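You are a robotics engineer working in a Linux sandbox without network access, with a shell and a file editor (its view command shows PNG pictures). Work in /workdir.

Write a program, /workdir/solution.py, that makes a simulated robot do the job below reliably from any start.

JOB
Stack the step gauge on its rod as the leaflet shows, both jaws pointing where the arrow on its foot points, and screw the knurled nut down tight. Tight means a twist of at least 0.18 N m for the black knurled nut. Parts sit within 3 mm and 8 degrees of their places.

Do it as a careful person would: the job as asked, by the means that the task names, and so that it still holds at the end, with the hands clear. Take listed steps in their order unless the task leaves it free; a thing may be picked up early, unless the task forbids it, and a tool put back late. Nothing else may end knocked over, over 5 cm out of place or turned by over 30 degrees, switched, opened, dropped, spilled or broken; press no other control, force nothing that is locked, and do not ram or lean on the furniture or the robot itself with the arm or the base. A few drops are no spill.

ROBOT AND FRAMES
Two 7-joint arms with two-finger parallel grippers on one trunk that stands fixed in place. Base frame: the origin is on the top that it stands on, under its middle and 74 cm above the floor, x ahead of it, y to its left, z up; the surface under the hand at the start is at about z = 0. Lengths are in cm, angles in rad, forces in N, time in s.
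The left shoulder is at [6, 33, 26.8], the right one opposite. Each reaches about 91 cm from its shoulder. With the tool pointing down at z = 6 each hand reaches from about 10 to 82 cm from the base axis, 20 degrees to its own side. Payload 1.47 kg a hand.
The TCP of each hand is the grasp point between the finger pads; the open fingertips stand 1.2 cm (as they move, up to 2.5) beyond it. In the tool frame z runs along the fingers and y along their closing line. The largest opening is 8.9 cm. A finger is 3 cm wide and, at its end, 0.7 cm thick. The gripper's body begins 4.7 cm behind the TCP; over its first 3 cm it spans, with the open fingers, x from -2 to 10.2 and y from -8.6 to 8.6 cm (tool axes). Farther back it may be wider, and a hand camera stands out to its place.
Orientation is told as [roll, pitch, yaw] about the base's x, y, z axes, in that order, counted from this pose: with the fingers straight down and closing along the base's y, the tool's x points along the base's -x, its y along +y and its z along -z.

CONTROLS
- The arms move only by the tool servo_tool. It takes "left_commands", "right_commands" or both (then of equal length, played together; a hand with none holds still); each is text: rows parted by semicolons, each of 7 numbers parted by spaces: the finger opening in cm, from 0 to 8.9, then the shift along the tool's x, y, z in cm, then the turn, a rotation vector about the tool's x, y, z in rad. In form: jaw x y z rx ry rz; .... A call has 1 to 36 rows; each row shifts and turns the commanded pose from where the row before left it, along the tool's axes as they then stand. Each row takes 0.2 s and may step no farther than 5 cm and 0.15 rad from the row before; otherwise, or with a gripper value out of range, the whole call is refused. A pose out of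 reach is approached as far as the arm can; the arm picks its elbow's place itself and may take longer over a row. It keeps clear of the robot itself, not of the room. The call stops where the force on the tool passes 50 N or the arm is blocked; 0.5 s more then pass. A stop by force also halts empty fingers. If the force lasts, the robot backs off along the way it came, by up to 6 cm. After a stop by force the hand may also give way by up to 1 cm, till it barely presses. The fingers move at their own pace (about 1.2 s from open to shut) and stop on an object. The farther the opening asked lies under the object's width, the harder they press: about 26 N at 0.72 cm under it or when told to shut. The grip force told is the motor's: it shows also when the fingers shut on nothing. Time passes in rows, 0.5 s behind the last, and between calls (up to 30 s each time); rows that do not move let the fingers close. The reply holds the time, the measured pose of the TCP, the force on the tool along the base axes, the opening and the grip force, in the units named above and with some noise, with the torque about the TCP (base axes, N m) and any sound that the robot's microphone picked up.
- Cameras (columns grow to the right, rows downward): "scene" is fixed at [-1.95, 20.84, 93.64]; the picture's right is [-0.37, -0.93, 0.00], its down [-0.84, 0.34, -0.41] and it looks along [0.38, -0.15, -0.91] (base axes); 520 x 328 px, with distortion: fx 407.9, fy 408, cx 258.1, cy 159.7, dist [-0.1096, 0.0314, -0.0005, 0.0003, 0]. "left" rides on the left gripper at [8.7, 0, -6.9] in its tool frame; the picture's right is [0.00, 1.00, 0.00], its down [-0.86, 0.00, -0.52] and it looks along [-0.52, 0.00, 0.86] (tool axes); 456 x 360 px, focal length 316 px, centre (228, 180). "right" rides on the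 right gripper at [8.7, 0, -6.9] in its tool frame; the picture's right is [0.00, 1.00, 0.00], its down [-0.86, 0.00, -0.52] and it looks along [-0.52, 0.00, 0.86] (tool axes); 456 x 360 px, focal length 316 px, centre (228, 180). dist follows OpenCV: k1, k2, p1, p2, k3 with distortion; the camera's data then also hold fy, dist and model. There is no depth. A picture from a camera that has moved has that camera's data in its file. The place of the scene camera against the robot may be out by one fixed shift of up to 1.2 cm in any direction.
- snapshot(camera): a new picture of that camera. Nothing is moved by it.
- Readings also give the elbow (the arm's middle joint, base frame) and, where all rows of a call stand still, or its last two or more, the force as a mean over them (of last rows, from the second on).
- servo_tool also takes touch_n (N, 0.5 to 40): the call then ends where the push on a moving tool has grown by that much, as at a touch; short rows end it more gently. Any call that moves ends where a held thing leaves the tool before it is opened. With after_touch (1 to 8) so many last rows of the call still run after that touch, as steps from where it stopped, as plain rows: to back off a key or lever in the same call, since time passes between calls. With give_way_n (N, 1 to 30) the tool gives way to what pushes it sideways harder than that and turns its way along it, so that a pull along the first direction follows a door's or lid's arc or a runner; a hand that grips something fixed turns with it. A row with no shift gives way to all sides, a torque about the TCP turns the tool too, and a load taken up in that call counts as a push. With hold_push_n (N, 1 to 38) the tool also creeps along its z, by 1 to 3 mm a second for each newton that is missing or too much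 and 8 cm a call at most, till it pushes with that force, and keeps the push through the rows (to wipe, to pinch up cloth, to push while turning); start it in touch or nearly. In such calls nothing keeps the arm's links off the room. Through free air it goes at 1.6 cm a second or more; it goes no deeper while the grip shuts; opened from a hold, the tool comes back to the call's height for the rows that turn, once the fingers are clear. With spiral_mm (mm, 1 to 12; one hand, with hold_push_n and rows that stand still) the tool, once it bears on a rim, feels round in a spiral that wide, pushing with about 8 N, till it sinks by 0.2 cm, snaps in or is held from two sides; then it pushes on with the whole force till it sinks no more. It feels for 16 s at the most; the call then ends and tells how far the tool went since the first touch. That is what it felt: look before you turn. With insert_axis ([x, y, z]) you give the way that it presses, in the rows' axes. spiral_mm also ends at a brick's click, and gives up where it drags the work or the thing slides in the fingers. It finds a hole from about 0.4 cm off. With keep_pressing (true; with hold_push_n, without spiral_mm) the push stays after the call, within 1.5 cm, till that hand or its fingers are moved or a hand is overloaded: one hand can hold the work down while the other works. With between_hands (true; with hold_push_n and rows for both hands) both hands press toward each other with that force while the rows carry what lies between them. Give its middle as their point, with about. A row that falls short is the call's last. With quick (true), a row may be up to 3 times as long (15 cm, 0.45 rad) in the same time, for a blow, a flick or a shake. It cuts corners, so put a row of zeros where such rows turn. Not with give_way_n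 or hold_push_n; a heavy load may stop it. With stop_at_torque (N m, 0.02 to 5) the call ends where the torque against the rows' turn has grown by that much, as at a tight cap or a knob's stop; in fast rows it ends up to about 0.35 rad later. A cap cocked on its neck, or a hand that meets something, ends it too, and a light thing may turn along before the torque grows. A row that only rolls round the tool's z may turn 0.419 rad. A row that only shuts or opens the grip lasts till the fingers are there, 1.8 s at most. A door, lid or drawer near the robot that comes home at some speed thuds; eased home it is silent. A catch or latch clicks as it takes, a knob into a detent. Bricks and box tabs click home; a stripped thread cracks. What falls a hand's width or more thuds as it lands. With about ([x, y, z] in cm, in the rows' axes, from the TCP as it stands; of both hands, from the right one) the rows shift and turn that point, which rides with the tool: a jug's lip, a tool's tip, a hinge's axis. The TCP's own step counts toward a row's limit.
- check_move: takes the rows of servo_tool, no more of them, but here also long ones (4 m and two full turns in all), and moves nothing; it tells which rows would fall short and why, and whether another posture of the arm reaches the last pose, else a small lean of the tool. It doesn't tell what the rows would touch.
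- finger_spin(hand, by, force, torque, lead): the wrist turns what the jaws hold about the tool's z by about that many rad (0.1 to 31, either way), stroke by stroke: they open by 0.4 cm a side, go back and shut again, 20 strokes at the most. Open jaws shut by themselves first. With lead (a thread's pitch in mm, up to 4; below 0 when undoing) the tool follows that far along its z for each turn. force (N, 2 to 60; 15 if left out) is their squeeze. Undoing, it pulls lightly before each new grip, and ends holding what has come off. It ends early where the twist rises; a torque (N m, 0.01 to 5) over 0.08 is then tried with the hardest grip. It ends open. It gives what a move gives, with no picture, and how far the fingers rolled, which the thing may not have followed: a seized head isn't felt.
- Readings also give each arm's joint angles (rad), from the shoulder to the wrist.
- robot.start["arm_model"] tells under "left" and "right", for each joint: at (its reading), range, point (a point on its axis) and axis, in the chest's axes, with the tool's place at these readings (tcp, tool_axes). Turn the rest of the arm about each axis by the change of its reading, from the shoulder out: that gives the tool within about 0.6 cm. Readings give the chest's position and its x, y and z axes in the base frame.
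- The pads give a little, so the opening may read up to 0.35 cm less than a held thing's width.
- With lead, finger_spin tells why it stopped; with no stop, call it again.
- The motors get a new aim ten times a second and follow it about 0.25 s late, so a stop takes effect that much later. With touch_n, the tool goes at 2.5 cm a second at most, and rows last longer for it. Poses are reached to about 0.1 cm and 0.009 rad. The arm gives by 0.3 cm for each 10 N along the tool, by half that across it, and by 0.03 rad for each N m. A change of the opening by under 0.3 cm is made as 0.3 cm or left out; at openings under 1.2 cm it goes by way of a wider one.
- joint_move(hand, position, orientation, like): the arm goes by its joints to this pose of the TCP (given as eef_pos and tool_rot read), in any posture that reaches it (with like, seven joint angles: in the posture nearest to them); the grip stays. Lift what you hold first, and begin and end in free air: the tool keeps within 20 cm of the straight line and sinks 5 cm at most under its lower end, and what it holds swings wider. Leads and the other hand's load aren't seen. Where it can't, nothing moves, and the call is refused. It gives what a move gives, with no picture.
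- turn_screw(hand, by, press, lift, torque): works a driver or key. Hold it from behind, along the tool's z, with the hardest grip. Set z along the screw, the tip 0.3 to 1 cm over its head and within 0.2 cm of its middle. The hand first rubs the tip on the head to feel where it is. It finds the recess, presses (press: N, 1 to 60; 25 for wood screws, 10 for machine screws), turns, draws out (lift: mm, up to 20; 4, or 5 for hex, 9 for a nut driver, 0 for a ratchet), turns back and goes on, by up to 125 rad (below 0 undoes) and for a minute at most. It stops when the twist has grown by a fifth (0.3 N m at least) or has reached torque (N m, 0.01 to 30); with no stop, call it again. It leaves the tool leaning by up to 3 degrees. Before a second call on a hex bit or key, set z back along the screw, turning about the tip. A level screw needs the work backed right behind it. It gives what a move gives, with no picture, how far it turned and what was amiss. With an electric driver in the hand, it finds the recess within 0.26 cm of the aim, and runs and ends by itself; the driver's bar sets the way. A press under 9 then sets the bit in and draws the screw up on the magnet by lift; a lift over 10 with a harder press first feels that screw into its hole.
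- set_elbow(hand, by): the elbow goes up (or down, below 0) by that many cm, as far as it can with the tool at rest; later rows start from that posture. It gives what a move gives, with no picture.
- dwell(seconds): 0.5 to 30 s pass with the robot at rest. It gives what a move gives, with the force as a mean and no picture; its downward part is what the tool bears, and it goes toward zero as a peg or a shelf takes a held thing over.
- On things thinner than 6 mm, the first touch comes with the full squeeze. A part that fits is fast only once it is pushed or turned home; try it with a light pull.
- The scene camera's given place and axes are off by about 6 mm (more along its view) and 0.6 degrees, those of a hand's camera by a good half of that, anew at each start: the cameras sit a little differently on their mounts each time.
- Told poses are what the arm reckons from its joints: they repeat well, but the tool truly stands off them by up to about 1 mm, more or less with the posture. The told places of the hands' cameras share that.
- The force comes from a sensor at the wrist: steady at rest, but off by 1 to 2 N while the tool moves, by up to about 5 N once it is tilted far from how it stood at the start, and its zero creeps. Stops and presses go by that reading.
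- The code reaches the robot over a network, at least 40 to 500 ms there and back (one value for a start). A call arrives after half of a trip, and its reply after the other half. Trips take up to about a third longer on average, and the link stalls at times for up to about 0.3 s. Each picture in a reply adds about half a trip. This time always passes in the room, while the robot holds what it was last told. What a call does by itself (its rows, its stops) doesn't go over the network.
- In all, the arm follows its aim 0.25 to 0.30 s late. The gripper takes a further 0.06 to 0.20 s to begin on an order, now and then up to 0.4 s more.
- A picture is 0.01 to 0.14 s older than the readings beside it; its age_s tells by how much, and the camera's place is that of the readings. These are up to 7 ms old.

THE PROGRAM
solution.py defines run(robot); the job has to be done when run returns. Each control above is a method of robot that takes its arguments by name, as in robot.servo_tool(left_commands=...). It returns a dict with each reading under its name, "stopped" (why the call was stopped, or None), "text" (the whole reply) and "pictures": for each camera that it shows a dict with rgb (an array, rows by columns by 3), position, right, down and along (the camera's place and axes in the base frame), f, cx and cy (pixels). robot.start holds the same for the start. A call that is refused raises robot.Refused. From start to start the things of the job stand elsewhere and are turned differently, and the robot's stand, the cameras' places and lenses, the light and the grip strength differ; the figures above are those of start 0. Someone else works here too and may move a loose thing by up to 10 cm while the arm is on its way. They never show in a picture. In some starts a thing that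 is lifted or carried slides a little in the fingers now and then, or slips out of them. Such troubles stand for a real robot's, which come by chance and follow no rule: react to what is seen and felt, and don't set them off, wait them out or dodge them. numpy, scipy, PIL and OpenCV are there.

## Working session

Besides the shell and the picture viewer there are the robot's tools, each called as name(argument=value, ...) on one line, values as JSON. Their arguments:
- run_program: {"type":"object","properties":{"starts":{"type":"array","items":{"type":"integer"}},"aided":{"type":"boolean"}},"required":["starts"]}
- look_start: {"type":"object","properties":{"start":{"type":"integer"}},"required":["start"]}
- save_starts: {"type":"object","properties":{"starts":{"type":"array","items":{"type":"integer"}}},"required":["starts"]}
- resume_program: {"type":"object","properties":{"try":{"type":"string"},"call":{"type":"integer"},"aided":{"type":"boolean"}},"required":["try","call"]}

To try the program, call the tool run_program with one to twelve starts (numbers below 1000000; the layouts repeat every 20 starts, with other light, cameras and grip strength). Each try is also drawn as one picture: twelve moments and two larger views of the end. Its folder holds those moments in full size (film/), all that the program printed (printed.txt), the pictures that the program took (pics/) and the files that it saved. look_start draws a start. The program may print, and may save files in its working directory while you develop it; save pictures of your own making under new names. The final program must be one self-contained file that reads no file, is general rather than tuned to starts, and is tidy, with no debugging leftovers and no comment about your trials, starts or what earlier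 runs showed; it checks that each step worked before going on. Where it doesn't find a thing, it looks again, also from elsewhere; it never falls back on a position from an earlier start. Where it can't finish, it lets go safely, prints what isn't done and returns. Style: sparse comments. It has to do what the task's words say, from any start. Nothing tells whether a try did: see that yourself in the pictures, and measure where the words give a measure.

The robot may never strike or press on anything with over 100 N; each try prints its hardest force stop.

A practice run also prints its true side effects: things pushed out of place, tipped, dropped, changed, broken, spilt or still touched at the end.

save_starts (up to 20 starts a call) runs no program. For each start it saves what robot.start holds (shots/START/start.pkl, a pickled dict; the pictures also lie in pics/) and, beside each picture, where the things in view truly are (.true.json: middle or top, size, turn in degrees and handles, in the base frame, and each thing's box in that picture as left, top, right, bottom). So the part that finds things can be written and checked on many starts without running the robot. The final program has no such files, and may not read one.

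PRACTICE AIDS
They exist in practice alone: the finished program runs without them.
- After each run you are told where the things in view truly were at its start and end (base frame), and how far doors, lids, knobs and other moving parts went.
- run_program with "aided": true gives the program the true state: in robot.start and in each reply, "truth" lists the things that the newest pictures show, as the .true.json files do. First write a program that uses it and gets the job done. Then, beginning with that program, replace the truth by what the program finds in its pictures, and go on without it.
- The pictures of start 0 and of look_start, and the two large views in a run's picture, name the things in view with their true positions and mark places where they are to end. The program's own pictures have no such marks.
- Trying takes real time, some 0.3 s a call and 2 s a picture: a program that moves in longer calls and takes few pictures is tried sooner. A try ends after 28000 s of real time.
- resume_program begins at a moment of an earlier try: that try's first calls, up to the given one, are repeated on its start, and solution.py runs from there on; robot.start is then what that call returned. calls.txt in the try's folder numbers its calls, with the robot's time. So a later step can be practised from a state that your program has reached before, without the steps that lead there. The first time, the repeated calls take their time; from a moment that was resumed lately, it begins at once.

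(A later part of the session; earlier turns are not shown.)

```bash
cd /workdir; cat src/30_arm.py src/35_rig.py
```

```text
# The robot

def fingertip(opening):
    """How far the fingertips stand beyond the TCP."""
    return np.sqrt(5.5 ** 2 - (opening / 2 - 0.9) ** 2) - 2.99


def finger_boxes(opening, wider=0.0):
    """The fingers, with the room that they sweep as they open wider."""
    tip, y, out = fingertip(opening), opening / 2, (opening + wider) / 2
    spans = []
    for side in (1, -1):
        spans += [[-1.55, 1.55, side * y, side * (out + 0.75), tip - 1.0, tip],
                  [-1.55, 1.55, side * y, side * (out + 1.45), tip - 4.0, tip - 1.0],
                  [-1.6, 1.6, side * (y + 0.1), side * (out + 2.7), tip - 5.6, tip - 4.0],
                  [-1.0, 1.0, side * (y + 0.1), side * max(out + 4.2, 6.0), -8.0, tip - 5.2]]
    return Boxes.spanning(*spans)


def palm_boxes():
    body = Boxes.spanning([-2.4, 2.4, -5.0, 5.0, -6.0, -4.7], [-2.7, 2.7, -5.0, 5.0, -8.0, -6.0],
                          [-3.1, 3.1, -5.0, 5.0, -11.0, -8.0], [-3.8, 3.8, -4.8, 4.8, -18.0, -11.0],
                          [-5.8, -2.5, -1.9, 1.9, -11.8, -8.0])
    camera = Boxes([(9.1, 0, -8.0), (5.8, 0, -10.3)], [CAMERA_AXES, turn(-0.62 * Y)],
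                   [(1.8, 1.6, 1.2), (3.4, 0.7, 0.6)])
    return body + camera


PALM = palm_boxes()
LENS_WEIGHT = np.diag([2.0] * 3 + [4700.0] * 3)
TRUNK = Boxes.spanning([-9, 7, -5, 5, 0, 14], [-6, 3, -4, 4, 0, 110])
BASES = TRUNK + Boxes.spanning([-2, 13.2, 26, 40, 0, 2], [-2, 13.2, -40, -26, 0, 2])
TABLE_LAYER = Boxes.spanning([-20, 90, -90, 90, 0, 4.2])


def hand_boxes(opening, wider=0.0):
    return finger_boxes(opening, wider) + PALM


def clearance(boxes, p, R, obstacles, within=2.0):
    """For boxes that ride with each of the poses p, R: the least gap to the obstacles and the table."""
    p, R = np.reshape(p, (-1, 3)), np.reshape(R, (-1, 3, 3))
    out = []
    for k in range(0, len(p), 500):
        c = boxes.c @ np.swapaxes(R[k:k + 500], 1, 2) + p[k:k + 500, None]
        placed = Boxes(c, R[k:k + 500, None] @ boxes.R, np.tile(boxes.half, (len(c), 1)))
        low = placed.c[:, 2] - (np.abs(placed.R[:, 2]) * placed.half).sum(1)
        out.append(np.minimum(placed.gaps(obstacles, within), low).reshape(len(c), -1).min(1))
    return np.concatenate(out) if out else np.zeros(0)


class Arm:
    """Kinematics of one arm, and what it was last told."""

    def __init__(self, name, start):
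        model, chest = start["arm_model"][name], Pose(start["chest position"], np.array(start["chest axes"]).T)
        self.name, self.side = name, 1 if name == "left" else -1
        self.zero = np.array(model["at"])
        self.low, self.high = np.array(model["range"]).T
        self.points, self.axes = chest(model["point"]), unit(np.array(model["axis"]) @ chest.R.T)
        self.tool = chest @ Pose(model["tcp"], turn(turn_of(np.array(model["tool_axes"]).T)))
        self.opening, self.held, self.grasp, self.span, self.rest = 8.9, None, None, 0.0, None
        self.lens, self.lens_weight = np.zeros(6), LENS_WEIGHT
        self.read(start)
        self.aim = self.pose

    def read(self, reply):
        n = self.name
        self.pose = Pose(reply[n + "_eef_pos"], Rotation.from_euler("xyz", reply[n + "_tool_rot"]).as_matrix() @ TOOL_DOWN)
        self.q = np.array(reply[n + "_joint angles"])
        self.force, self.torque = np.array(reply[n + "_contact_force"]), np.array(reply[n + "_ft_torque"])
        self.width = reply[n + "_grip_width"]

    def forward(self, q):
        R, t, points, axes = np.eye(3), np.zeros(3), [], []
        for p, a, step in zip(self.points, self.axes, turn(self.axes * (q - self.zero)[:, None])):
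            points.append(R @ p + t)
            axes.append(R @ a)
            t, R = t + R @ (p - step @ p), R @ step
        return Pose(t, R) @ self.tool, np.array(points), np.array(axes)

    def inverse(self, goal, q, elbow=None):
        """Joint angles for goal near q; with elbow given, the spare freedom seeks room to the joints' ends."""
        for i in range(60):
            pose, points, axes = self.forward(q)
            error = np.r_[(goal.p - pose.p) / 30, turn_of(goal.R @ pose.R.T)]
            J = np.r_[np.cross(axes, pose.p - points).T / 30, axes.T]
            back = J.T @ np.linalg.inv(J @ J.T + 1e-4 * np.eye(6))
            step = back @ error
            if elbow is not None and i < 45:
                wish = 0.8 * (np.maximum(self.low + 0.55 - q, 0) - np.maximum(q - self.high + 0.55, 0))
                wish[2] += 0.15 * (elbow - q[2])
                wish[3] -= 0.5 * max(0.0, q[3] - 2.75)
                wish[4] -= 0.05 * q[4]
                step += wish - back @ (J @ wish)
            q = np.clip(q + step / max(1, np.abs(step).max() / 0.4), self.low, self.high)
            if np.abs(step).max() < 1e-3:
                break
        room = np.minimum(q - self.low, self.high - q)
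        return q if np.abs(error).max() < 3e-3 and room.min() > 0.08 and room[6] > 0.15 else None

    def postures(self, goal):
        wrist = goal.p - 22 * goal.R[:, 2] - self.points[0]
        swing = -self.side * heading(wrist)
        for elbow in (0.0, -0.7, 0.7):
            seed = np.array([swing - 0.7 * elbow, -0.4, elbow, 2.3, 0, 1.3, 0])
            twist = turn_of(goal.R @ self.forward(seed)[0].R.T) @ self.forward(seed)[2][6]
            for last in (twist, twist - np.sign(twist) * 2 * np.pi):
                if abs(last) < 4.2:
                    q = self.inverse(goal, np.r_[seed[:6], np.clip(last, -2.8, 2.8)], elbow)
                    if q is not None:
                        yield q

    def legs(self, start, end):
        """Stops on the joints' way to end, between which the tool keeps near a straight line."""
        p = np.array([self.forward(q)[0].p for q in np.linspace(start, end, 7)])
        if np.linalg.norm(p - np.linspace(p[0], p[-1], 7), axis=1).max() < 10 and p[:, 2].min() > p[::6, 2].min() - 2.5:
            return [end]
        return self.legs(start, (start + end) / 2) + self.legs((start + end) / 2, end)

    def links(self, q):
        """Balls that cover the arm: column and upper arm first, then forearm and wrist."""
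        tool, p, a = self.forward(q)
        forearm = p[4] + 20 * a[4] * np.sign(a[4] @ (p[3] - p[4]))
        lines = [(p[0] * [1, 1, 0], p[0], 5, 6.5), (p[0], p[2], 5, 6.5), (p[3], forearm, 4, 6.5),
                 (forearm, p[4], 5, 5.5), (p[4] - 2.5 * a[5], p[4] + 2.5 * a[5], 2, 5.5),
                 (tool.p - 24 * tool.R[:, 2], tool.p - 18 * tool.R[:, 2], 3, 4.8)]
        return (np.concatenate([np.linspace(u, v, n) for u, v, n, _ in lines]),
                np.concatenate([np.full(n, r) for _, _, n, r in lines]))

    def boxes(self):
        if self.held:
            return hand_boxes(self.span) + self.held.solid.at(self.grasp)
        return hand_boxes(self.width)


def viewing_pose(target, azimuth, elevation, distance):
    """The tool pose whose camera looks at target."""
    R = turn(Z * azimuth) @ turn(Y * (elevation - rad(58.9))) @ TOOL_DOWN
    return Pose(target - R @ (distance * CAMERA_AXES[:, 2] + CAMERA_AT), R)


class Unreachable(Trouble):
    """The arm cannot go there; it has touched nothing."""


class Rig:
    """Moves the arms, keeping them clear of each other and of what is known of the room."""

    def __init__(self, robot, obstacles):
        self.robot, self.obstacles = robot, obstacles
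        self.arms = [Arm(name, robot.start) for name in HANDS]
        self.parked = set()

    def other(self, arm):
        return self.arms[arm is self.arms[0]]

    def call(self, control, **arguments):
        reply = getattr(self.robot, control)(**arguments)
        for arm in self.arms:
            arm.read(reply)
        return reply

    def elbow_room(self, arm, q, boxes, room, other_q):
        """The least gap of links and hand to the rest of the robot; zero if a link comes near the room."""
        balls, radii = arm.links(q)
        if (room.depth(balls[5:]) - radii[5:]).min() < 1.0 or (balls[5:, 2] - radii[5:]).min() < 1.0:
            return 0.0
        other, hand = self.other(arm), boxes.at(arm.forward(q)[0])
        far, far_radii = other.links(other_q)
        far_hand = other.boxes().at(other.forward(other_q)[0])
        gaps = [hand.depth(balls[:9]) - radii[:9], hand.gaps(far_hand + TRUNK, 8), [12 * (3.35 - q[3])],
                np.linalg.norm(balls[-5:, None] - balls[:8], axis=2) - radii[-5:, None] - radii[:8] + 2.5,
                np.linalg.norm(balls[:, None] - far, axis=2) - radii[:, None] - far_radii,
                hand.depth(far) - far_radii, (far_hand + TRUNK).depth(balls[5:]) - radii[5:]]
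        return min(np.min(g) for g in gaps)

    def posture(self, arm, goal, boxes, rise=np.zeros(3), need=5.5):
        """Joint angles for goal shifted by rise, from which the tool can go straight to goal."""
        room, other_q = self.obstacles(), self.rest(self.other(arm))[1]
        for q in arm.postures(goal):
            for share in np.linspace(0, 1, 1 + int(np.ceil(np.linalg.norm(rise) / 7))):
                q = arm.inverse(goal.shifted(share * rise), q)
                if q is None or self.elbow_room(arm, q, boxes, room, other_q) < need:
                    break
            else:
                return q
        return None

    def rest(self, arm):
        goal = Pose([24, arm.side * 60, 36], turn(Z * arm.side * 2.6) @ TOOL_DOWN)
        if arm.rest is None:
            arm.rest = next(arm.postures(goal))
        return goal, arm.rest

    def park(self, arm):
        if arm not in self.parked:
            self.follow(arm, *self.rest(arm))
            self.parked.add(arm)

    def way_clear(self, arm, start, end, room):
        boxes, other_q = arm.boxes(), self.other(arm).q
        way = np.linspace(start, end, 3 + int(np.abs(end - start)[:6].max() / 0.03 + abs(end - start)[6] / 0.12))
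        poses = [arm.forward(q)[0] for q in way]
        gaps = clearance(boxes, [t.p for t in poses], [t.R for t in poses], room, 3.0)
        if gaps.min() < min(2.5, gaps[0] - 0.2, gaps[-1] - 0.2):
            return False
        first, *between, last = [self.elbow_room(arm, q, boxes, room, other_q) for q in (start, *way[2:-1:4], end)]
        return min(between, default=9) > min(3.0, first - 0.5, last - 0.5)

    def follow(self, arm, goal, q):
        """Goes by the joints to goal; a long way leads up, across and down."""
        room, refusals = self.obstacles(), 0

        def above(joints, height):
            pose = arm.forward(joints)[0]
            return arm.inverse(pose.shifted(Z * max(0.0, height - pose.p[2])), joints)

        def routes():
            if np.linalg.norm(goal.p - arm.pose.p) < 15 and np.abs(q - arm.q)[:6].max() < 0.6:
                yield [q]
            for height in (23, 29, 37, 19):
                yield [above(arm.q, height), above(q, height), q]
            yield [above(arm.q, 30), self.rest(arm)[1], above(q, 30), q]

        for route in routes():
            if any(r is None for r in route):
                continue
            ways = [(a, b) for a, b in zip([arm.q] + route, route) if np.abs(b - a).max() > 0.01]
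            if all(self.way_clear(arm, a, b, room) for a, b in ways):
                try:
                    for joints in [stop for a, b in ways for stop in arm.legs(a, b)][:-1]:
                        self.jump(arm, arm.forward(joints)[0], joints)
                    return self.jump(arm, goal, q)
                except self.robot.Refused:
                    refusals += 1
                    if refusals > (4 if q is arm.rest else 1):
                        break
        raise Unreachable(f"no free way for the {arm.name} arm")

    def jump(self, arm, goal, q, halvings=2):
        angles = Rotation.from_matrix(goal.R @ TOOL_DOWN).as_euler("xyz")
        try:
            reply = self.call("joint_move", hand=arm.name, position=goal.p.tolist(), orientation=angles.tolist(),
                              like=q.tolist())
        except self.robot.Refused:
            if not halvings:
                raise
            half = (arm.q + q) / 2
            self.jump(arm, arm.forward(half)[0], half, halvings - 1)
            return self.jump(arm, goal, q, halvings - 1)
        self.parked.discard(arm)
        arm.aim = goal
        if reply["stopped"] or np.linalg.norm(arm.pose.p - goal.p) > 0.6:
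            arm.aim = arm.pose
            raise Trouble(f"the {arm.name} arm was stopped on its way: {reply['stopped']}")

    def travel(self, arm, goal, q):
        self.park(self.other(arm))
        self.follow(arm, goal, q)

    def rows(self, arm, goal, step):
        shift, twist = goal.p - arm.aim.p, turn_of(arm.aim.R.T @ goal.R)
        n = int(np.clip(np.ceil(max(np.linalg.norm(shift) / step, np.linalg.norm(twist) / 0.1)), 1, 36))
        rows = [[arm.opening, *((arm.aim.R @ turn(twist * i / n)).T @ shift / n), *(twist / n)] for i in range(n)]
        return {arm.name + "_commands": "; ".join(" ".join(f"{v:.5f}" for v in row) for row in rows)}

    def slide(self, arm, goal, step=1.5, **options):
        """Moves the tool straight to goal; tells whether it got there."""
        self.parked.discard(arm)
        reply = self.call("servo_tool", **self.rows(arm, goal, step), **options)
        arrived = not reply["stopped"] and np.linalg.norm(arm.pose.p - goal.p) < 0.6
        arm.aim = goal if arrived else arm.pose
        return arrived

    def press(self, arm, goal):
        """Moves the tool a short way and returns the force at rest there."""
        self.call("servo_tool", **self.rows(arm, goal, 0.3))
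        arm.aim = goal
        return arm.force

    def grip(self, arm, opening):
        arm.opening = float(np.clip(opening, 0, 8.9))
        self.slide(arm, arm.aim)

    def picture(self, arm):
        return View(self.robot.snapshot(camera=arm.name)["pictures"][arm.name], arm)

    def look(self, arms, target, azimuth, elevation, distance, cover=Boxes()):
        """A picture of target from about the given side, or None if no hand can get there."""
        room, tries = self.obstacles(), 0
        changes = itertools.product((0, 0.25, -0.25, 0.5, -0.5, 0.8, -0.8), (0, 0.2, 0.4), (0, 4, 9), arms)
        for swing, steeper, farther, arm in sorted(changes, key=lambda c: abs(c[0]) + 1.5 * c[1] + 0.08 * c[2]
                                                   + 0.7 * arms.index(c[3])):
            goal, boxes = viewing_pose(target, azimuth + swing, elevation + steeper, distance + farther), arm.boxes()
            if elevation + steeper > 1.6 or clearance(boxes, goal.p, goal.R, room + TABLE_LAYER)[0] < 1.5:
                continue
            q = None if cover.hide(goal(CAMERA_AT), target[None])[0] else self.posture(arm, goal, boxes)
            if q is not None and tries < 4:
                try:
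                    self.travel(arm, goal, q)
                    return self.picture(arm)
                except Unreachable:
                    tries += 1
        return None
```

```bash
cd /workdir; cat src/40_plan.py
```

```text
# Choosing grips. A grip is the pose of the tool in the part's frame.

LEAST_GAP = 0.14
RELEASE = 0.8
PICK_RISE = 6.0
ROD_RISE = 2.5


def pitch(R):
    """The lean of the tool about its closing line, above zero with the camera on the upper side."""
    return np.arctan2(R[..., 2, 0], -R[..., 2, 2])


def lean_cost(lean):
    return np.where(lean > 0, 0.6, 1.6) * lean ** 2


def pinches(part, up):
    """Ways to close on a part: line, width, and the middle and half sides of the patch that the pads may bear on."""
    top, zero = part.height / 2, np.zeros(3)
    if part.form == "block":
        return [(X, 2.4, zero, top * Z, 1.2 * Y), (Y, 2.4, zero, top * Z, 1.2 * X),
                (Z, part.height, zero, 1.2 * X, 1.2 * Y)]
    if part.form == "jaw":
        return [(Y, 2.4, -X, top * Z, 2.2 * X), (X, 6.4, -2 * X, top * Z, 0.6 * Y), (Z, 1.0, -1.6 * X, Y, 2.8 * X)]
    level = turn(Z * (heading(up) + np.pi / 2))
    return [(level @ turn(Z * a) @ X, 2 * part.outline[0, 0], part.hub / 2 * Z, (top - part.hub / 2) * Z, zero)
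            for a in np.arange(8) * np.pi / 8] + [(Z, part.height, zero, 0.65 * level @ Y, 0.65 * level @ X)]


def closing_lines(line, up, askew):
    """The pinch's own line; or level ones near it, to which the closing fingers turn the part."""
    if abs(line @ up) > (0.8 if askew else 0.6):
        return []
    level = unit(line - up * (line @ up))
    lines = [turn(up * a) @ level for a in rad([0, 7, -7, 14, -14])] if askew else [line]
    return lines + [-y for y in lines]


def crowding(span, p, R, room, least=LEAST_GAP, ample=0.7):
    """Cost of the hand's nearness to things at these poses, infinite where it does not fit."""
    cost = np.full(len(p), np.inf)
    for w in np.unique(span):
        i = np.flatnonzero(span == w)
        i = i[clearance(hand_boxes(w, RELEASE), p[i], R[i], room, 0.2) > least]
        cost[i] = 3 * (ample - clearance(hand_boxes(w, RELEASE + 0.3), p[i] + 0.55 * Z, R[i], room, ample))
    return cost


class Grips:
    """Many grips on one part: tool poses, the part's width in them, the span that it needs before, and costs."""

    def __init__(self, part, p, R, width, span, cost):
        self.part = part
        self.p, self.R, self.width, self.span, self.cost = map(np.array, (p, R, width, span, cost))

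    def __getitem__(self, i):
        return Grips(self.part, self.p[i], self.R[i], self.width[i], self.span[i], self.cost[i])


def grips_on(thing, room, step, askew, spared):
    """All grips with which a hand fits round the part where it lies, opened less than usual by spared."""
    part, up = thing.kind, thing.pose.R[2]
    floor, rows = (part.corners @ up).min(), []
    grid = np.array(list(itertools.product(np.linspace(-0.9, 0.9, 10), np.linspace(-0.92, 0.92, 8))))
    sideways, heights = np.array(list(itertools.product(np.arange(-3.3, 3.31, step), (0.2, 0.4, 0.7, 1, 1.4, 1.8, 2.3)))).T
    for line, width, middle, u, v in pinches(part, up):
        area = 4 * np.linalg.norm(u) * (np.linalg.norm(v) or 0.8)
        patches = middle + grid @ [u, v] + np.array([line, -line])[:, None] * width / 2
        for y in closing_lines(line, up, askew):
            span = (round(max(width, np.ptp(patches @ y)), 1) if askew else width) - spared
            rising = unit(up - y * (y @ up))
            bulge = np.zeros(3) if v.any() else 0.3 * np.cross(y, Z)
            for z in turn(rad(np.arange(0, 360, 10))[:, None] * y) @ (up if askew else unit(u)):
                x = np.cross(y, z)
                lean = np.arctan2(x @ up, -z @ up)
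                if not (abs(lean) < rad(25) if askew else rad(-36) < lean < rad(66)):
                    continue
                tip = middle + sideways[:, None] * np.cross(y, rising)
                wanted = floor + heights + 1.55 * abs(x @ up) + width / 2 * abs(y @ up)
                tip = tip + ((wanted - tip @ up) / (rising @ up))[:, None] * rising
                across, along = ((patches @ axis)[:, None] - (tip @ axis)[:, None] for axis in (x, z))
                inside = (np.abs(across) < 1.45 - abs(bulge @ x)) & (along < -0.1 - abs(bulge @ z)) & (along > -3.6)
                hold = area * inside.mean(2).min(0)
                bearing = inside[0] @ (patches.mean(0)) / np.maximum(inside[0].sum(1), 1)[:, None]
                cost = 1.5 / np.maximum(hold, 0.1) + 0.3 * np.linalg.norm(bearing - 0.85 * part.middle, axis=1)
                cost += 0.15 * np.abs((middle - tip) @ x) + lean_cost(lean) + 4 * abs(y @ up)
                cost += 5 * np.linalg.norm(np.cross(y, line)) + 1.5 * (width > 5)
                rows += [(tip[i] - fingertip(width) * z, np.c_[x, y, z], width, span, cost[i])
                         for i in np.flatnonzero(hold > 0.55)]
    if not rows:
        return None
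    grips = Grips(part, *zip(*rows))
    grips.cost += crowding(grips.span, thing.pose(grips.p), thing.pose.R @ grips.R, room)
    return grips[np.isfinite(grips.cost)]


def mountings(grips, seat, room, least):
    """Cost, grip and tool pose for each way to bring the part to its seat on the rod."""
    part = grips.part
    turns = seat.R @ part.symmetries[::2 if part.form == "round" else 1]
    i, k = np.mgrid[:len(grips.p), :len(turns)].reshape(2, -1)
    p, R = seat.p + (turns[k] @ grips.p[i, :, None])[..., 0], turns[k] @ grips.R[i]
    cost = grips.cost[i] + pitch(R) ** 2
    usable = (np.abs(R[:, 2, 1]) < 0.05) & (np.abs(pitch(R)) < rad(38)) & (grips.width[i] < 3)
    if part is NUT:
        usable &= (np.abs(pitch(R)) < 0.08) & (np.linalg.norm(grips.p[i, :2], axis=1) < 0.45 - 2 * least)
    best = np.flatnonzero(usable)[np.argsort(cost[usable])][:8000]
    cost = cost[best] + crowding(grips.width[i[best]], p[best], R[best], room, least, 0.35)
    return [(c, i[j], Pose(p[j], R[j])) for c, j in zip(cost, best) if np.isfinite(c)]


def layings(grips, loosely=False):
    """Cost, grip, tool pose and lie for each way to set the part down at the origin.

    The lie is 0 for upright, 1 for on its side and 2 for upside down. Set down aslant, a part tips onto its face."""
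    part, options = grips.part, []
    for lean, width in itertools.product(rad(np.arange(-30, 61, 10)), np.unique(grips.width)):
        R, i = TOOL_DOWN @ turn(lean * Y), np.flatnonzero(grips.width == width)
        lying = R @ np.swapaxes(grips.R[i], 1, 2)
        up = lying[:, 2]
        tilt = np.arccos(np.clip(up[:, 2] if part.hub else np.abs(up[:, 2]), -1, 1))
        lie = np.where(tilt < part.topple, 0, np.maximum(1, np.round(tilt / (np.pi / 2))))
        flank = {"block": np.abs(up[:, :2]).max(1), "jaw": np.abs(up[:, 1]), "round": np.sin(tilt)}[part.form]
        slant = np.where(lie == 1, np.arccos(np.minimum(flank, 1)), np.abs(tilt - lie * np.pi / 2))
        p = (lying @ (grips.p[i] - part.middle)[..., None])[..., 0]
        p[:, 2] -= (up @ (part.corners - part.middle).T).min(1)
        drop = np.maximum(0.2 + 20 - clearance(hand_boxes(width, RELEASE), 20 * Z, R, Boxes(), 30)[0] - p[:, 2], 0)
        cost = grips.cost[i] + lean_cost(lean) + np.where(lie == 0, 3, 9) * slant + 4 * drop
        usable = loosely | np.where(lie == 0, drop < 0.9, (drop < 0.2) & (slant < 0.1))
        options += [(cost[j], i[j], Pose(p[j] + drop[j] * Z, R), lie[j]) for j in np.flatnonzero(usable)]
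    return options


def free_spots(near, arm, things, count=3):
    """Roomy places on the table or on a board for setting a part down."""
    grid = table_grid(np.arange(18, 56, 1.5), np.arange(-54, 55, 1.5), 0)
    boards = solids([t for t in things if t.kind is BOARD])
    on_board = boards.grown([-3.5, -3.5, 0]).depth(grid + Z) < 0
    low = solids([t for t in things if isinstance(t.kind, Part)]).depth(grid + Z)
    high = (solids([t for t in things if t.kind in (FOOT, LEAFLET, BENCH)]) + BASES).depth(grid + Z)
    free = np.minimum(np.minimum(low, 0.7 * high), np.where(on_board, 9, boards.depth(grid + Z) + 1))
    reach = np.linalg.norm(grid[:, :2] - arm.points[0, :2], axis=1)
    merit = np.minimum(free, 8) - 0.05 * np.linalg.norm(grid - near, axis=1) - 0.3 * np.abs(reach - np.clip(reach, 38, 50))
    for _ in range(count):
        best = merit.argmax()
        yield grid[best] + BOARD_TOP * on_board[best] * Z
        merit[np.linalg.norm(grid - grid[best], axis=1) < 12] = -np.inf


def rise_of(tool):
    """The way up from a grip, in the plane of the pads."""
    return PICK_RISE * unit(Z - tool.R[:, 1] * tool.R[2, 1])


def way_out_gap(boxes, tool, room):
    p = tool.p + np.linspace(0, 1, 9)[:, None] * rise_of(tool)
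    return clearance(boxes, p, [tool.R] * len(p), room, 1.0).min()


class Target:
    """A tool pose for picking or placing, with the way up from it and the joint angles up there."""

    def __init__(self, arm, tool, rise, q, mounts=False):
        self.arm, self.tool, self.rise, self.q, self.mounts = arm, tool, rise, q, mounts


class Planner:
    """Finds grips and places for one part among the other things; seat is its place on the rod."""

    def __init__(self, rig, part, others, seat, worst_lie=2):
        self.rig, self.part, self.others, self.seat, self.worst_lie = rig, part, others, seat, worst_lie
        self.room, self.postures, self.spots = solids(others) + BASES, {}, {}

    def target(self, arm, tool, boxes, rise, need, mounts=False):
        key = (arm, need, *np.round(tool.R.ravel() * 4), *np.round(tool.p / 5))
        if self.postures.get(key, True) is not None:
            self.postures[key] = self.rig.posture(arm, tool, boxes, rise, need)
        return None if self.postures[key] is None else Target(arm, tool, rise, self.postures[key], mounts)

    def options(self, grips, arms, least, loosely=False):
        """Grips with a use for them, the best first: onto the rod, else to a free place and nearer to upright."""
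        uses = [(cost + 3 + 6 * lie + 20 * (lie > self.worst_lie), i, tool, False)
                for cost, i, tool, lie in layings(grips, loosely)]
        uses += [] if loosely else [(*m, True) for m in mountings(grips, self.seat, self.room, least)]
        hands = [(0.7 * rank + extra, arm, need) for rank, arm in enumerate(arms) for extra, need in ((0, 5.5), (2.5, 2.0))]
        for k in np.argsort(np.array([u[0] for u in uses])[:, None] + [h[0] for h in hands], axis=None):
            yield *uses[k // len(hands)][1:], *hands[k % len(hands)][1:]

    def place(self, grip, tool, mounts, arm, need, near):
        boxes = hand_boxes(grip.width, RELEASE) + self.part.solid.at(Pose(grip.p, grip.R).inverse())
        if mounts:
            return self.target(arm, tool, boxes, Z * (ROD_TOP + ROD_RISE + self.part.height / 2 - self.seat.p[2]), need, True)
        if arm not in self.spots:
            self.spots[arm] = list(free_spots(near.p, arm, self.others))
        yaws = heading(near.R[:, 1]) - np.pi / 2 + rad([0, 30, -30, 60, -60, 90, -90, 120, -120, 150, -150, 180])
        tools = [Pose(spot, turn(Z * yaw)) @ tool for spot in self.spots[arm] for yaw in yaws]
        gaps = clearance(boxes, [t.p + 0.8 * Z for t in tools], [t.R for t in tools], self.room)
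        targets = (self.target(arm, t, boxes, PICK_RISE * Z, need) for t, gap in zip(tools, gaps) if gap > 0.7)
        return next(filter(None, targets), None)

    def picks(self, thing, offered):
        """Grips that the robot can reach and use, each with its target, unlike those offered before."""
        arms = sorted(self.rig.arms, key=lambda arm: arm.side * (self.seat.p[1] - thing.pose.p[1]))
        for step, askew, spared in ((0.3, False, 0), (0.1, False, 0), (0.1, True, 0), (0.1, False, 0.35), (0.1, True, 0.35)):
            grips = grips_on(thing, self.room, step, askew, spared)
            for i, tool, mounts, arm, need in self.options(grips, arms, LEAST_GAP, askew) if grips else ():
                grip = grips[i]
                pick = thing.pose @ Pose(grip.p, grip.R)
                key = (arm, *np.round(pick.R.ravel() * 2), *np.round(pick.p / 3))
                if key in offered:
                    continue
                target = self.target(arm, pick, hand_boxes(grip.span, 1.5), rise_of(pick), need)
                if (target and way_out_gap(hand_boxes(grip.span, RELEASE), pick, self.room) > LEAST_GAP
                        and self.place(grip, tool, mounts, arm, need, pick)):
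                    offered.add(key)
                    yield grip, target

    def places(self, arm, may_mount):
        """Targets for the part as it sits in the hand."""
        grip = arm.grasp.inverse()
        grips = Grips(self.part, [grip.p], [grip.R], [arm.span], [arm.span], [0.0])
        for loosely in (False, True):
            for _, tool, mounts, _, need in self.options(grips, [arm], 0.02, loosely):
                target = (may_mount or not mounts) and self.place(grips[0], tool, mounts, arm, need, arm.pose)
                if target:
                    yield target
```

```bash
cd /workdir; cat src/50_job.py; cat dev/spy.py dev/rp.py dev/held.py dev/sm.py dev/build.py
```

```text
# The job

UNSEEN = Boxes.spanning([12, 70, -60, 60, 0, 16], [42, 80, -50, 50, 0, 27], [57, 99, -90, 90, 0, 90])
SQUEEZE = 0.8
ROD_TIP = ROD_TOP - 0.15
SEARCH = sorted((np.array([0.32 * (i + j % 2 / 2), 0.28 * j, 0]) for i in range(-3, 4) for j in range(-2, 3)),
                key=lambda s: np.hypot(s[0], 1.5 * s[1]))[:17]


class Missing(Trouble):
    """A thing is not where it was last seen."""


def ways_of(shifts, turns=()):
    return np.array([[*s, 0, 0, 0] for s in shifts] + [[0, 0, 0, *t] for t in turns], float).T


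def nearest_likeness(part, R):
    return max(part.symmetries, key=lambda S: np.trace(S.T @ R))


class Job:
    def __init__(self, robot):
        self.rig = Rig(robot, lambda: solids(self.things()) if self.fixtures else UNSEEN)
        self.foot, self.foot_views, self.fixtures, self.loose, self.done = None, [], [], [], 0

    def seat(self, index):
        below = sum(part.height for part in STACK[:index])
        return self.foot.pose @ Pose([0, 0, STACK_BASE + below + STACK[index].height / 2])

    def stack(self):
        return [Thing(STACK[i], self.seat(i)) for i in range(self.done)]

    def things(self, but=None):
        return [t for t in self.fixtures + self.stack() + self.loose if t is not but]

    def arms_for(self, point):
        return sorted(self.rig.arms, key=lambda arm: -arm.side * point[1])

    # Looking

    def round_about(self, point, turns, elevation, distance):
        arms = self.arms_for(point)
        azimuth = heading(point - arms[0].points[0])
        views = (self.rig.look(arms, point, azimuth + arms[0].side * k, rad(elevation), distance) for k in turns)
        return list(filter(None, views))

    def find_fixtures(self):
        views = []
        for x, azimuth in ((34, 0.0), (30, 0.7), (38, -0.7)):
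            views += filter(None, (self.rig.look([arm], np.array([x, arm.side * 16, 0]), azimuth * arm.side, rad(78), 52)
                                   for arm in self.rig.arms[::-1]))
            if not views:
                continue
            foot = find_fixture(FOOT, views, np.arange(12, 48), np.arange(-26, 27), rad(np.arange(0, 360, 6)))
            leaflet = find_fixture(LEAFLET, views, np.arange(32, 58), np.arange(-28, 29), rad(np.arange(-110, -69, 2)))
            boards = find_boards(views, [foot, leaflet])
            _log('fixtures', [round(t.score, 1) for t in (foot, leaflet, *boards)])  #D
            if foot.score > 10 and leaflet.score > 20 and min(b.score for b in boards) > 0.6:
                self.foot, self.fixtures = foot, [foot, *boards, leaflet, Thing(BENCH, Pose(leaflet.pose(9.65 * Y)))]
                return views
        raise Trouble("the foot, the leaflet and the boards were not all found")

    def survey(self):
        """Finds the foot, the boards, the leaflet and the parts that are still to be stacked, and checks the cameras."""
        self.loose, self.foot_views = [], []
        views = self.find_fixtures()
        boards = self.fixtures[1:3]
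        for arm, board in zip(self.arms_for(boards[0].pose.p), boards):
            views += self.round_about(board.pose.p + Z, (-0.8, 0.8, 2.35, -2.35), 66, 34)
            self.foot_views += filter(None, (self.rig.look([arm], self.foot.pose.p + 8 * Z, heading(self.foot.pose.R[:, 1]) + k,
                                                           rad(52), 24) for k in (-0.8, 0.8)))
        fit([self.foot, *boards], views + self.foot_views, (10, 8, 6, 4, 3, 2, 2), hiders(self.stack()), self.rig.arms)
        self.loose = find_parts(STACK[self.done:], views, self.things())
        fit([self.foot, *boards, *self.loose], views + self.foot_views, (2, 1.5), hiders(self.stack()), self.rig.arms)
        _log('lens', [a.lens[:3] for a in self.rig.arms]); _cmp('survey', self.foot); _world(self)  #D
        for t in self.loose: _cmp('survey', t)  #D

    def inspect(self, thing):
        """Looks at a loose part closely from two sides, corrects its pose and returns the pictures."""
        others, spot = self.things(thing), np.array([*thing.middle[:2], BOARD_TOP])
        arms, cover, views = self.arms_for(spot), hiders(others), []
        points, easy = thing.pose(thing.kind.edges[:, :3]), heading(spot - arms[0].points[0]) + arms[0].side * 1.57

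        def badness(azimuth):
            eye = viewing_pose(spot, azimuth, rad(60), 17)(CAMERA_AT)
            return cover.hide(eye, points).mean() + 0.06 * abs(abs(azimuth - easy) - 0.8)

        for azimuth in sorted(easy + np.arange(-3, 5) * np.pi / 4, key=badness):
            if len(views) < 2 and all(np.cos(heading(v.eye.R[:, 2]) - azimuth) < 0.5 for v in views):
                views += filter(None, [self.rig.look(arms, spot, azimuth, rad(60), 17, cover)])
        if not views:
            raise Trouble(f"no camera gets near the {thing.kind.name}")
        rivals = {t.kind for t in self.loose if (t.kind is JAW) == (thing.kind is JAW)}
        options = read_spot(spot, rivals, views, others)
        best = max(options.pop(thing.kind), refined(thing, views, others), key=lambda t: t.score)
        _cmp('inspect', best, len(views), {k.name[:5]: round(t.score, 1) for k, t in options.items()})  #D
        if best.score < max([2.0] + [t.score - 1.5 for t in options.values()]) or best.share < 0.42:
            raise Missing(f"the {thing.kind.name} is not where it was")
        if best.ways is FLAT:
            fit([best], views, (2, 1.5), cover, list({v.arm for v in views}))
        thing.pose = best.pose
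        return views

    def feel_held(self, arm):
        if arm.width < arm.opening + 0.25:
            part, arm.held = arm.held, None
            raise Missing(f"the {part.name} is not in the fingers")

    def see_held(self, arm):
        """Takes a picture and measures from it how the part sits in the fingers."""
        self.feel_held(arm)
        view, tool = self.rig.picture(arm), arm.pose
        view.held = Boxes()

        def fitted(slide, swing, ways):
            pivot = Pose((fingertip(arm.span) - 0.5) * Z)
            thing = Thing(arm.held, (tool @ pivot @ Pose(R=turn(swing * Y)) @ pivot.inverse() @ arm.grasp).shifted(-slide * Z), ways)
            fit([thing], [view], (8, 6, 4, 3, 2, 1.5))
            thing.score, thing.share = evidence(thing, [view])
            return thing

        best = kept = fitted(0, 0, ways_of([tool.R @ arm.slack, tool.R[:, 1]]))
        starts = itertools.product((0, 0.4, 0.8), (0, 0.17, -0.17, 0.35, -0.35)) if kept.share < 0.6 else [(0, 0)]
        free = max((fitted(*start, ways_of(tool.R.T, [tool.R[:, 1]])) for start in starts), key=lambda t: t.score)
        _cmp('held prior', Thing(arm.held, tool @ arm.grasp), frame=tool.R)  #D
        for thing in (kept, free): _cmp('held fit', thing, 'rot %.1f' % np.degrees(turn_of(thing.pose.R @ (tool @ arm.grasp).R.T) @ tool.R[:, 1]), frame=tool.R)  #D
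        slid = np.linalg.norm(free.pose.p - kept.pose.p) > 0.4 or np.linalg.norm(turn_of(free.pose.R @ kept.pose.R.T)) > 0.05
        if slid and free.score > kept.score + 0.5:
            best = free
            _log('SLID')  #D
        seen = tool.inverse() @ best.pose
        arm.grasp = seen.shifted(Y * (arm.grasp.p[1] - seen.p[1]))
        view.held = solids([best])
        return view

    def see_foot(self, view):
        """Corrects the foot's place by a new picture."""
        cover, now = hiders(self.stack()), Thing(FOOT, self.foot.pose)
        fit([now], [view], (10, 8, 6, 4, 3, 2), cover)
        share = evidence(now, [view], cover)[1]
        _cmp('foot1', now, share, frame=view.tool.R)  #D
        if share < 0.35:
            raise Missing("the foot is not where it was")
        if np.linalg.norm(now.pose(3 * X) - self.foot.pose(3 * X)) + np.linalg.norm(now.pose.p - self.foot.pose.p) > 1.2:
            self.foot.pose, self.foot_views = now.pose, []
        self.foot_views = self.foot_views[:4] + [view]
        fit([self.foot], self.foot_views, (3, 2, 1.5), cover)
        _cmp('foot', self.foot, frame=view.tool.R)  #D

    # Handling

    def open_wide(self, arm):
        room = self.rig.obstacles()
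        fitting = [w for w in (8.9, 7, 5) if clearance(hand_boxes(w), arm.pose.p, arm.pose.R, room)[0] > 0.6]
        self.rig.grip(arm, max(fitting + [arm.opening]))

    def pick(self, thing, views, grip, target):
        rig, arm, others = self.rig, target.arm, self.things(thing)
        room = solids(others)
        extra = max([RELEASE] + [e for e in (1.3, 1.9) if way_out_gap(hand_boxes(grip.span, e), target.tool, room) > 0.4])
        rig.grip(arm, grip.span + extra)
        rig.travel(arm, target.tool.shifted(target.rise), target.q)
        view = rig.picture(arm)
        again = refined(thing, views + [view], others)
        _cmp('hover', again, evidence(again, [view], hiders(others)))  #D
        if evidence(again, [view], hiders(others))[1] < 0.2:
            raise Missing(f"the {thing.kind.name} is not where it was")
        tool = again.pose @ Pose(R=nearest_likeness(thing.kind, again.pose.R.T @ thing.pose.R)) @ Pose(grip.p, grip.R)
        above = tool.shifted(target.rise)
        rig.slide(arm, above)
        if not rig.slide(arm, tool, 0.4, touch_n=4) and np.linalg.norm(arm.pose.p - tool.p) > 0.25:
            rig.slide(arm, above)
            raise Trouble(f"the fingers met something on the way to the {thing.kind.name}")
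        rig.grip(arm, grip.width - SQUEEZE)
        if not arm.opening + 0.25 < arm.width < grip.width + 0.3:
            rig.grip(arm, grip.span + extra)
            rig.slide(arm, above)
            raise Missing(f"the fingers missed the {thing.kind.name}")
        self.loose.remove(thing)
        arm.held, arm.span = thing.kind, float(grip.width)
        arm.grasp = Pose(grip.p, grip.R).inverse().shifted((tool.p - arm.pose.p) @ arm.pose.R * [1, 0, 1])
        arm.slack = np.cross(Y, unit(target.rise) @ tool.R)
        rig.slide(arm, above, 1.0)

    def release(self, arm, rise):
        self.rig.grip(arm, arm.span + RELEASE)
        arm.held = None
        self.rig.slide(arm, arm.aim.shifted(rise), 1.2)
        self.open_wide(arm)

    def lay(self, target):
        rig, arm, part = self.rig, target.arm, target.arm.held
        self.see_held(arm)
        low = target.tool.shifted(Z * (1.0 - clearance(arm.boxes(), target.tool.p, target.tool.R, Boxes(), 9)[0]
                                       + ground(self.fixtures, (target.tool @ arm.grasp).p)))
        if rig.slide(arm, low, 0.5, touch_n=4):
            rig.slide(arm, low.shifted(-2.0 * Z), 0.07, touch_n=2.5)
        self.feel_held(arm)
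        pose = arm.pose @ arm.grasp
        middle = pose(part.middle)
        self.loose.append(Thing(part, standing(part, laid_flat(part, pose.R), middle, ground(self.fixtures, middle))))
        self.release(arm, target.rise)

    def mount(self, target):
        """Threads the held part on the rod and lowers it to its seat."""
        rig, arm, part = self.rig, target.arm, target.arm.held
        spin = Pose(R=nearest_likeness(part, self.seat(self.done).R.T @ target.tool.R @ arm.grasp.R))
        tip = ROD_TIP + part.height / 2 - self.seat(self.done).p[2]

        def tool_at(height):
            return (self.seat(self.done) @ spin @ arm.grasp.inverse()).shifted(height * Z)

        for height in (1.2, 0.7):
            self.see_foot(self.see_held(arm))
            if clearance(hand_boxes(arm.span, RELEASE), tool_at(0).p, tool_at(0).R, rig.obstacles())[0] < -0.1:
                raise Trouble(f"the {part.name} has slid in the fingers")
            rig.slide(arm, tool_at(tip + height), 0.5, touch_n=4)
        probe = Probe(rig, arm, tool_at, 3.2 if part is JAW else 4.5)
        probe.find_bore(tip)
        if part is NUT:
            return _nut(self, arm, tool_at, probe)  #D
        probe.run_down()
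        _log('seated %.2f' % probe.reached, probe.shift); _probe(rig, arm, self)  #D
        self.feel_held(arm)
        if abs(probe.reached) > 0.5:
            raise Trouble(f"the {part.name} stops {probe.reached:.1f} cm off its seat")
        self.done += 1
        self.release(arm, target.rise)

    def fetch(self, part, worst_lie, offered):
        if not any(t.kind is part for t in self.loose):
            self.survey()
        thing = min((t for t in self.loose if t.kind is part), key=lambda t: t.tilt, default=None)
        if thing is None:
            raise Missing(f"the {part.name} was not found")
        views = self.inspect(thing)
        for grip, target in Planner(self.rig, part, self.things(thing), self.seat(self.done), worst_lie).picks(thing, offered):
            try:
                _log('pick', part.name, target.arm.name, 'lean %.0f' % np.degrees(pitch(target.tool.R)), grip.p, grip.width, grip.span)  #D
                self.pick(thing, views, grip, target)
                return target.arm
            except Unreachable:
                continue
        offered.clear()
        raise Trouble(f"no grip on the {part.name} was found")

    def carry(self, arm, worst_lie, may_mount):
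        self.see_held(arm)
        for target in Planner(self.rig, arm.held, self.things(), self.seat(self.done), worst_lie).places(arm, may_mount):
            try:
                _log('place', target.mounts, 'lean %.0f' % np.degrees(pitch(target.tool.R)), target.tool.p)  #D
                self.rig.travel(arm, target.tool.shifted(target.rise), target.q)
                return target
            except Unreachable:
                continue
        raise Trouble(f"no place for the {arm.held.name} was found")

    def back_off(self):
        """Lifts a hand that is down at the rod off it, and opens a hand that has lost its part."""
        for arm in self.rig.arms:
            near = self.foot and np.linalg.norm((arm.pose.p - self.foot.pose.p)[:2]) < 5
            height = ROD_TOP + 7 if near else 10
            if arm.pose.p[2] < height:
                self.rig.slide(arm, Pose([*arm.aim.p[:2], height], arm.aim.R), 0.5)
            if arm.width < arm.opening + 0.25:
                arm.held = None
                self.open_wide(arm)

    def add(self, part):
        """Brings the next part onto the rod, by way of a free place where it has to be turned or gripped anew."""
        worst_lie, offered, misfits = 2, set(), 0
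        for _ in range(14):
            try:
                arm = next((a for a in self.rig.arms if a.held), None) or self.fetch(part, worst_lie, offered)
                target = self.carry(arm, worst_lie, misfits < 2)
                if target.mounts:
                    misfits += 1
                    return self.mount(target)
                self.lay(target)
                worst_lie, misfits = round(self.loose[-1].tilt / (np.pi / 2)) - 1, 0
                offered.clear()
            except Trouble as trouble:
                _log('TROUBLE', trouble)  #D
                self.back_off()
                if not any(a.held for a in self.rig.arms):
                    self.loose, worst_lie, misfits = [], 2, 0
        raise Trouble(f"the {part.name} could not be stacked")


class Probe:
    """Feels the held part down the rod. Heights count from its seat, and tool_at gives the tool's pose for them."""

    def __init__(self, rig, arm, tool_at, push):
        self.rig, self.arm, self.tool_at, self.push = rig, arm, tool_at, push
        self.shift, self.zero = np.zeros(3), rig.press(arm, arm.aim)

    @property
    def reached(self):
        return self.arm.pose.p[2] - self.tool_at(0).p[2]

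    def force_at(self, height):
        force = self.rig.press(self.arm, self.tool_at(height).shifted(self.shift)) - self.zero
        if self.arm.width < self.arm.opening + 0.25:
            raise Missing(f"the {self.arm.held.name} has slipped out")
        return force

    def feel_down(self, height, lowest, patience=5):
        """Sinks in small steps, giving way sideways; tells whether it got to lowest or was borne before."""
        level, stalled = np.inf, 0
        for _ in range(60):
            force = self.force_at(height)
            _log('  feel %.2f %.2f' % (height, self.reached), force, self.shift)  #D
            side, loaded = force * [1, 1, 0], force[2] > 1.6
            level, stalled = (level, stalled + 1) if loaded and self.reached > level - 0.05 else (self.reached, 0)
            if self.reached < lowest or stalled >= patience:
                break
            if np.linalg.norm(side) > 0.5:
                self.shift = self.shift + side / 70 + 0.02 * unit(side) * loaded
            height -= np.clip((self.push - force[2]) / 33, -0.1, 0.14)
        return self.reached < lowest

    def find_bore(self, tip):
        ahead = turn(Z * (heading(self.arm.aim.R[:, 1]) + np.pi / 2))
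        height = tip + 0.4
        for offset in SEARCH:
            self.force_at(height)
            self.shift = ahead @ offset
            _log('search', offset)  #D
            if self.feel_down(height, tip - 1.0):
                return
            if self.arm.held is NUT: return  #D
            height = max(height - 0.1, self.reached + 0.2)
        raise Trouble(f"the bore of the {self.arm.held.name} was not found")

    def run_down(self):
        while self.reached > 0.7:
            height = max(0.5, self.reached - 2.5)
            free = self.rig.slide(self.arm, self.tool_at(height).shifted(self.shift), 0.4, touch_n=2 * self.push)
            _log('down %.1f' % height, free, self.arm.force - self.zero, self.shift)  #D
            self.shift = self.shift + (self.arm.force - self.zero) * [1, 1, 0] / 70
            if not free and not self.feel_down(self.reached, self.reached - 0.6):
                return
        self.feel_down(self.reached - 0.1, -0.6, 2)


def run(robot):
    robot = Spy(robot)  #D
    job = Job(robot)
    for arm in job.rig.arms:
        job.rig.slide(arm, Pose([*arm.pose.p[:2], 38], arm.pose.R), 3)
    try:
        for part in STACK:
            job.add(part)
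    except Trouble as trouble:
        print("Not done:", trouble)
    _log('END', job.done, _tm.process_time())  #D
import pickle as _pk, time as _tm, builtins as _bi, traceback as _tb
_logf=open('log.txt','w',buffering=1)
def _log(*a): _bi.print(*a,file=_logf)
np.set_printoptions(precision=2,suppress=True,linewidth=220,legacy='1.25')
_S={}
class Spy:
    def __init__(s,r): s.r=r; s.n=0; s.Refused=r.Refused; s.start=r.start; s.last=r.start; s.truth=r.start.get('truth'); _S['spy']=s
    def __getattr__(s,name):
        f=getattr(s.r,name)
        def g(**k):
            h=k.get('hand') or k.get('camera') or ('left' if 'left_commands' in k else 'right' if 'right_commands' in k else _S.get('h','right')); _S['h']=h
            try: r=f(**k)
            except s.r.Refused as e:
                _log('  REFUSED',name,h,e,{a:np.round(b,3).tolist() for a,b in k.items() if a in('position','like')},'from',s.last[h+'_joint angles']); raise
            s.n+=1
            if name=='snapshot': _log('  #%d snapshot %s'%(s.n,h))
            elif 'time_s' in r:
                s.last=r
                _log('  #%d %.0fs %s %s'%(s.n,r['time_s'],name[:5],h[0]),r[h+'_eef_pos'],r[h+'_tool_rot'],'F',r[h+'_contact_force'],'T',r[h+'_ft_torque'],'w',r[h+'_grip_width'],r[h+'_grasp_force'],r['stopped'] or '',
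                     {a:b for a,b in r.items() if not a.startswith(('left_','right_','chest','left joints','right joints')) and a not in('time_s','stopped','text','pictures','truth')} or '',
                     ('dq %.2f'%np.abs(np.array(k['like'])-r[h+'_joint angles']).max()) if 'like' in k else '')
            if r.get('truth'):
                names={t['name'] for t in r['truth']}
                s.truth=[t for t in (s.truth or []) if t['name'] not in names or ('jaw' in t['name'] and sum('jaw' in u['name'] for u in r['truth'])<2 and all(np.linalg.norm(np.subtract(t['centre'],u['centre']))>.05 for u in r['truth']))]+r['truth']
            return r
        return g
def _truth(kind,p):
    w={'30':'tall','20':'white','15':'short','10':'carbide'}.get(kind.name[:2],kind.name)
    c=[t for t in (_S['spy'].truth or []) if w in t['name']]
    return min(c,key=lambda t:np.linalg.norm(p-t['centre'])) if c else None
def _cmp(tag,t,*more,frame=np.eye(3)):
    p=t.pose([0,0,7.3]) if t.kind is FOOT else t.middle
    g=_truth(t.kind,p)
    if g is None: return _log(tag,t.kind.name[:7],p,'t%.0f'%np.degrees(t.tilt) if t.kind is not FOOT else '','score %.1f %.2f'%(t.score,t.share),*more)
    _log(tag,t.kind.name[:7],'err',(p-g['centre'])@frame,('t%.1f/%.1f'%(np.degrees(t.tilt),g['tilt'])) if t.kind is not FOOT else 'yaw %.2f t%.1f'%((np.degrees(heading(t.pose.R[:,0]))-g['yaw']+180)%360-180,g['tilt']),'score %.1f %.2f'%(t.score,t.share),*more)
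_vi=View.__init__
_vf=open('views.pkl','wb')
def _vi2(s,p,a):
    _vi(s,p,a); j=_S['job']
    _pk.dump(dict(n=_S['spy'].n,tool=(a.pose.p,a.pose.R),q=[b.q for b in j.rig.arms],width=a.width,lens=a.lens,held=a.held and a.held.name,span=a.span,grasp=a.grasp and (a.grasp.p,a.grasp.R),done=j.done,truth=_S['spy'].truth,things=[(t.kind.name,t.pose.p,t.pose.R) for t in j.things()]),_vf); _vf.flush()
_ji=Job.__init__
def _ji2(s,r): _S['job']=s; _ji(s,r)
Job.__init__=_ji2
View.__init__=_vi2
def _probe(rig,arm,job):
    r=rig.call('dwell',seconds=.5); _S['spy'].snapshot(camera=arm.name)
    g=_truth(arm.held,arm.pose.p); f=_truth(FOOT,arm.pose.p)
    if g: _log('probe F',arm.force,'T',arm.torque,'part-foot',np.subtract(g['centre'],f['centre'])-[0,0,-7.3]-job.foot.pose.R@(arm.held.middle),'tilt',g['tilt'],'foot',f['centre'],f['yaw'],f['tilt'])
def _nut(job,arm,tool_at,probe):
    rig=job.rig; _log('NUT reached',probe.reached); _probe(rig,arm,job)
    for k in range(4):
        r=rig.call('finger_spin',hand=arm.name,by=6.3*(1+k),force=15,torque=.27,lead=1.0); _log(r['text']); _probe(rig,arm,job)
def _world(job):
    st={k:v for k,v in _S['spy'].start.items() if k not in('pictures',)}
    if not _S.get('w'): _pk.dump(dict(start=st,things=[(t.kind.name,t.pose.p,t.pose.R) for t in job.things()]),open('world.pkl','wb'))
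    _S['w']=1
exec(open('/workdir/dev/data.py').read())
import json,os
KN={k.name:k for k in (FOOT,BOARD,LEAFLET,BENCH,*STACK)}
class Run:
    def __init__(s,name):
        s.d=glob.glob('/workdir/runs/'+name+'*')[0]; s.log=open(s.d+'/log.txt').read()
        s.ns=[int(m) for m in re.findall(r'#(\d+) snapshot',s.log)]
        s.fs=[f for f in sorted(glob.glob(s.d+'/pics/*.png'),key=lambda f:int(f.split('/')[-1].split('_')[0])) if not f.split('/')[-1].startswith('000')]
        w=pickle.load(open(s.d+'/world.pkl','rb')) if os.path.exists(s.d+'/world.pkl') else dict(things=[],start=None)
        s.start=w['start']; s.things=[Thing(KN[n],Pose(p,R)) for n,p,R in w['things']]; s.meta={}
        if os.path.exists(s.d+'/views.pkl'):
            f=open(s.d+'/views.pkl','rb')
            try:
                while 1: m=pickle.load(f); s.meta[m['n']]=m
            except EOFError: pass
        s.arms={h:A() for h in HANDS}
        for h,a in s.arms.items(): a.name=h; a.lens=np.zeros(6); a.lens_weight=LENS_WEIGHT
    def world(s,n): return [Thing(KN[k],Pose(p,R)) for k,p,R in s.meta[n]['things']]
    def view(s,n):
        f=s.fs[s.ns.index(n)]; j=json.load(open(f[:-3]+'json')); j['rgb']=cv2.imread(f)[...,::-1].copy()
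        a=s.arms['left' if 'left' in f.split('/')[-1] else 'right']; m=s.meta.get(n)
        if m:
            a.pose=Pose(*m['tool']); a.width=m['width']; a.lens=m['lens']; a.held=m['held'] and KN[m['held']]; a.span=m['span']; a.grasp=m['grasp'] and Pose(*m['grasp'])
        else:
            a.pose=Pose(j['position'],np.array([j[k] for k in ('right','down','along')]).T)@Pose(CAMERA_AT,CAMERA_AXES).inverse(); a.width=8.87; a.held=None
        v=View(j,a); v.raw=j['rgb']; v.n=n
        v.truth=json.load(open(f[:-3]+'true.json'))['things'] if os.path.exists(f[:-3]+'true.json') else m and m['truth']
        return v
exec(open('/workdir/dev/data.py').read())
def helds(pat):
    for f in sorted(glob.glob('/workdir/runs/'+pat+'/held.pkl')):
        for h in pickle.load(open(f,'rb')):
            a=A(); k=a.held=STACK[h['kind']]; a.pose=Pose(*h['tool']); a.grasp=Pose(*h['grasp']); a.span=h['span']; a.width=h['width']; a.lens=h['lens']; a.slack=h['slack']
            m=(a.pose@a.grasp)(k.middle); t=min([t for t in h['truth'] if kind_of(t) is k],key=lambda t:np.linalg.norm(m-t['centre']))
            yield f[14:26],h,a,k,t
def hview(h,a):
    v=View(h['pic'],a); v.raw=h['pic']['rgb']; v.held=Boxes(); return v
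import sys,glob,re
for pat in sys.argv[1:]:
  for d in sorted(glob.glob('/workdir/runs/'+pat+'*')):
    try: L=open(d+'/log.txt').read().splitlines()
    except Exception: continue
    out=[]; n=0
    for l in L:
        m=re.match(r'  #(\d+)',l)
        if m: n=int(m[1])
        t=None
        if l.startswith('pick'):
            m=re.match(r'pick (\S+).* (left|right) lean (\S+)',l); t='| %s%s%d'%(m[1],m[2][0].upper(),float(m[3]))
        elif l.startswith('place'): t='M' if 'True' in l else 'L'+l.split()[3]
        elif l.startswith('TROUBLE'): t='!#%d[%s]'%(n,l[8:60].replace('the ',''))
        elif l.startswith('SLID'): t='SLID#%d'%n
        elif l.startswith('search') : t='s'
        elif l.startswith('seated'):
            v=[float(x) for x in re.findall(r'-?\d+\.\d*',l)]; t='(%.2f %.2f)'%(v[0],(v[1]**2+v[2]**2)**.5) if abs(v[0])>.15 or (v[1]**2+v[2]**2)**.5>.25 else 'ok'
        elif l.startswith('  REFUSED'): t='R'
        elif l.startswith('lens'): t='SURVEY'
        elif l.startswith(('END','NUT','NOTE')): t=l[:60]
        if t:
            if out and out[-1][0]==t: out[-1][1]+=1
            else: out.append([t,1])
    s=' '.join(t+('x%d'%k if k>1 else '') for t,k in out).replace(' M s ok','.').replace(' M s ',' M ')
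    print(d.split('/')[-1][4:].replace('start',''),s if len(s)<900 else s[:600]+' ... '+s[-250:])
import glob,sys,re
final='final' in sys.argv
s=''.join(open(f).read() for f in sorted(glob.glob('/workdir/src/*.py')))
if final: s=''.join(l for l in s.splitlines(True) if not l.rstrip().endswith('#D'))
else: s+='\n'+open('/workdir/dev/spy.py').read()+''.join('\n'+open(f).read() for f in sys.argv[1:])
compile(s,'solution.py','exec'); open('/workdir/solution.py','w').write(s); print(len(s.splitlines()),'lines')
```

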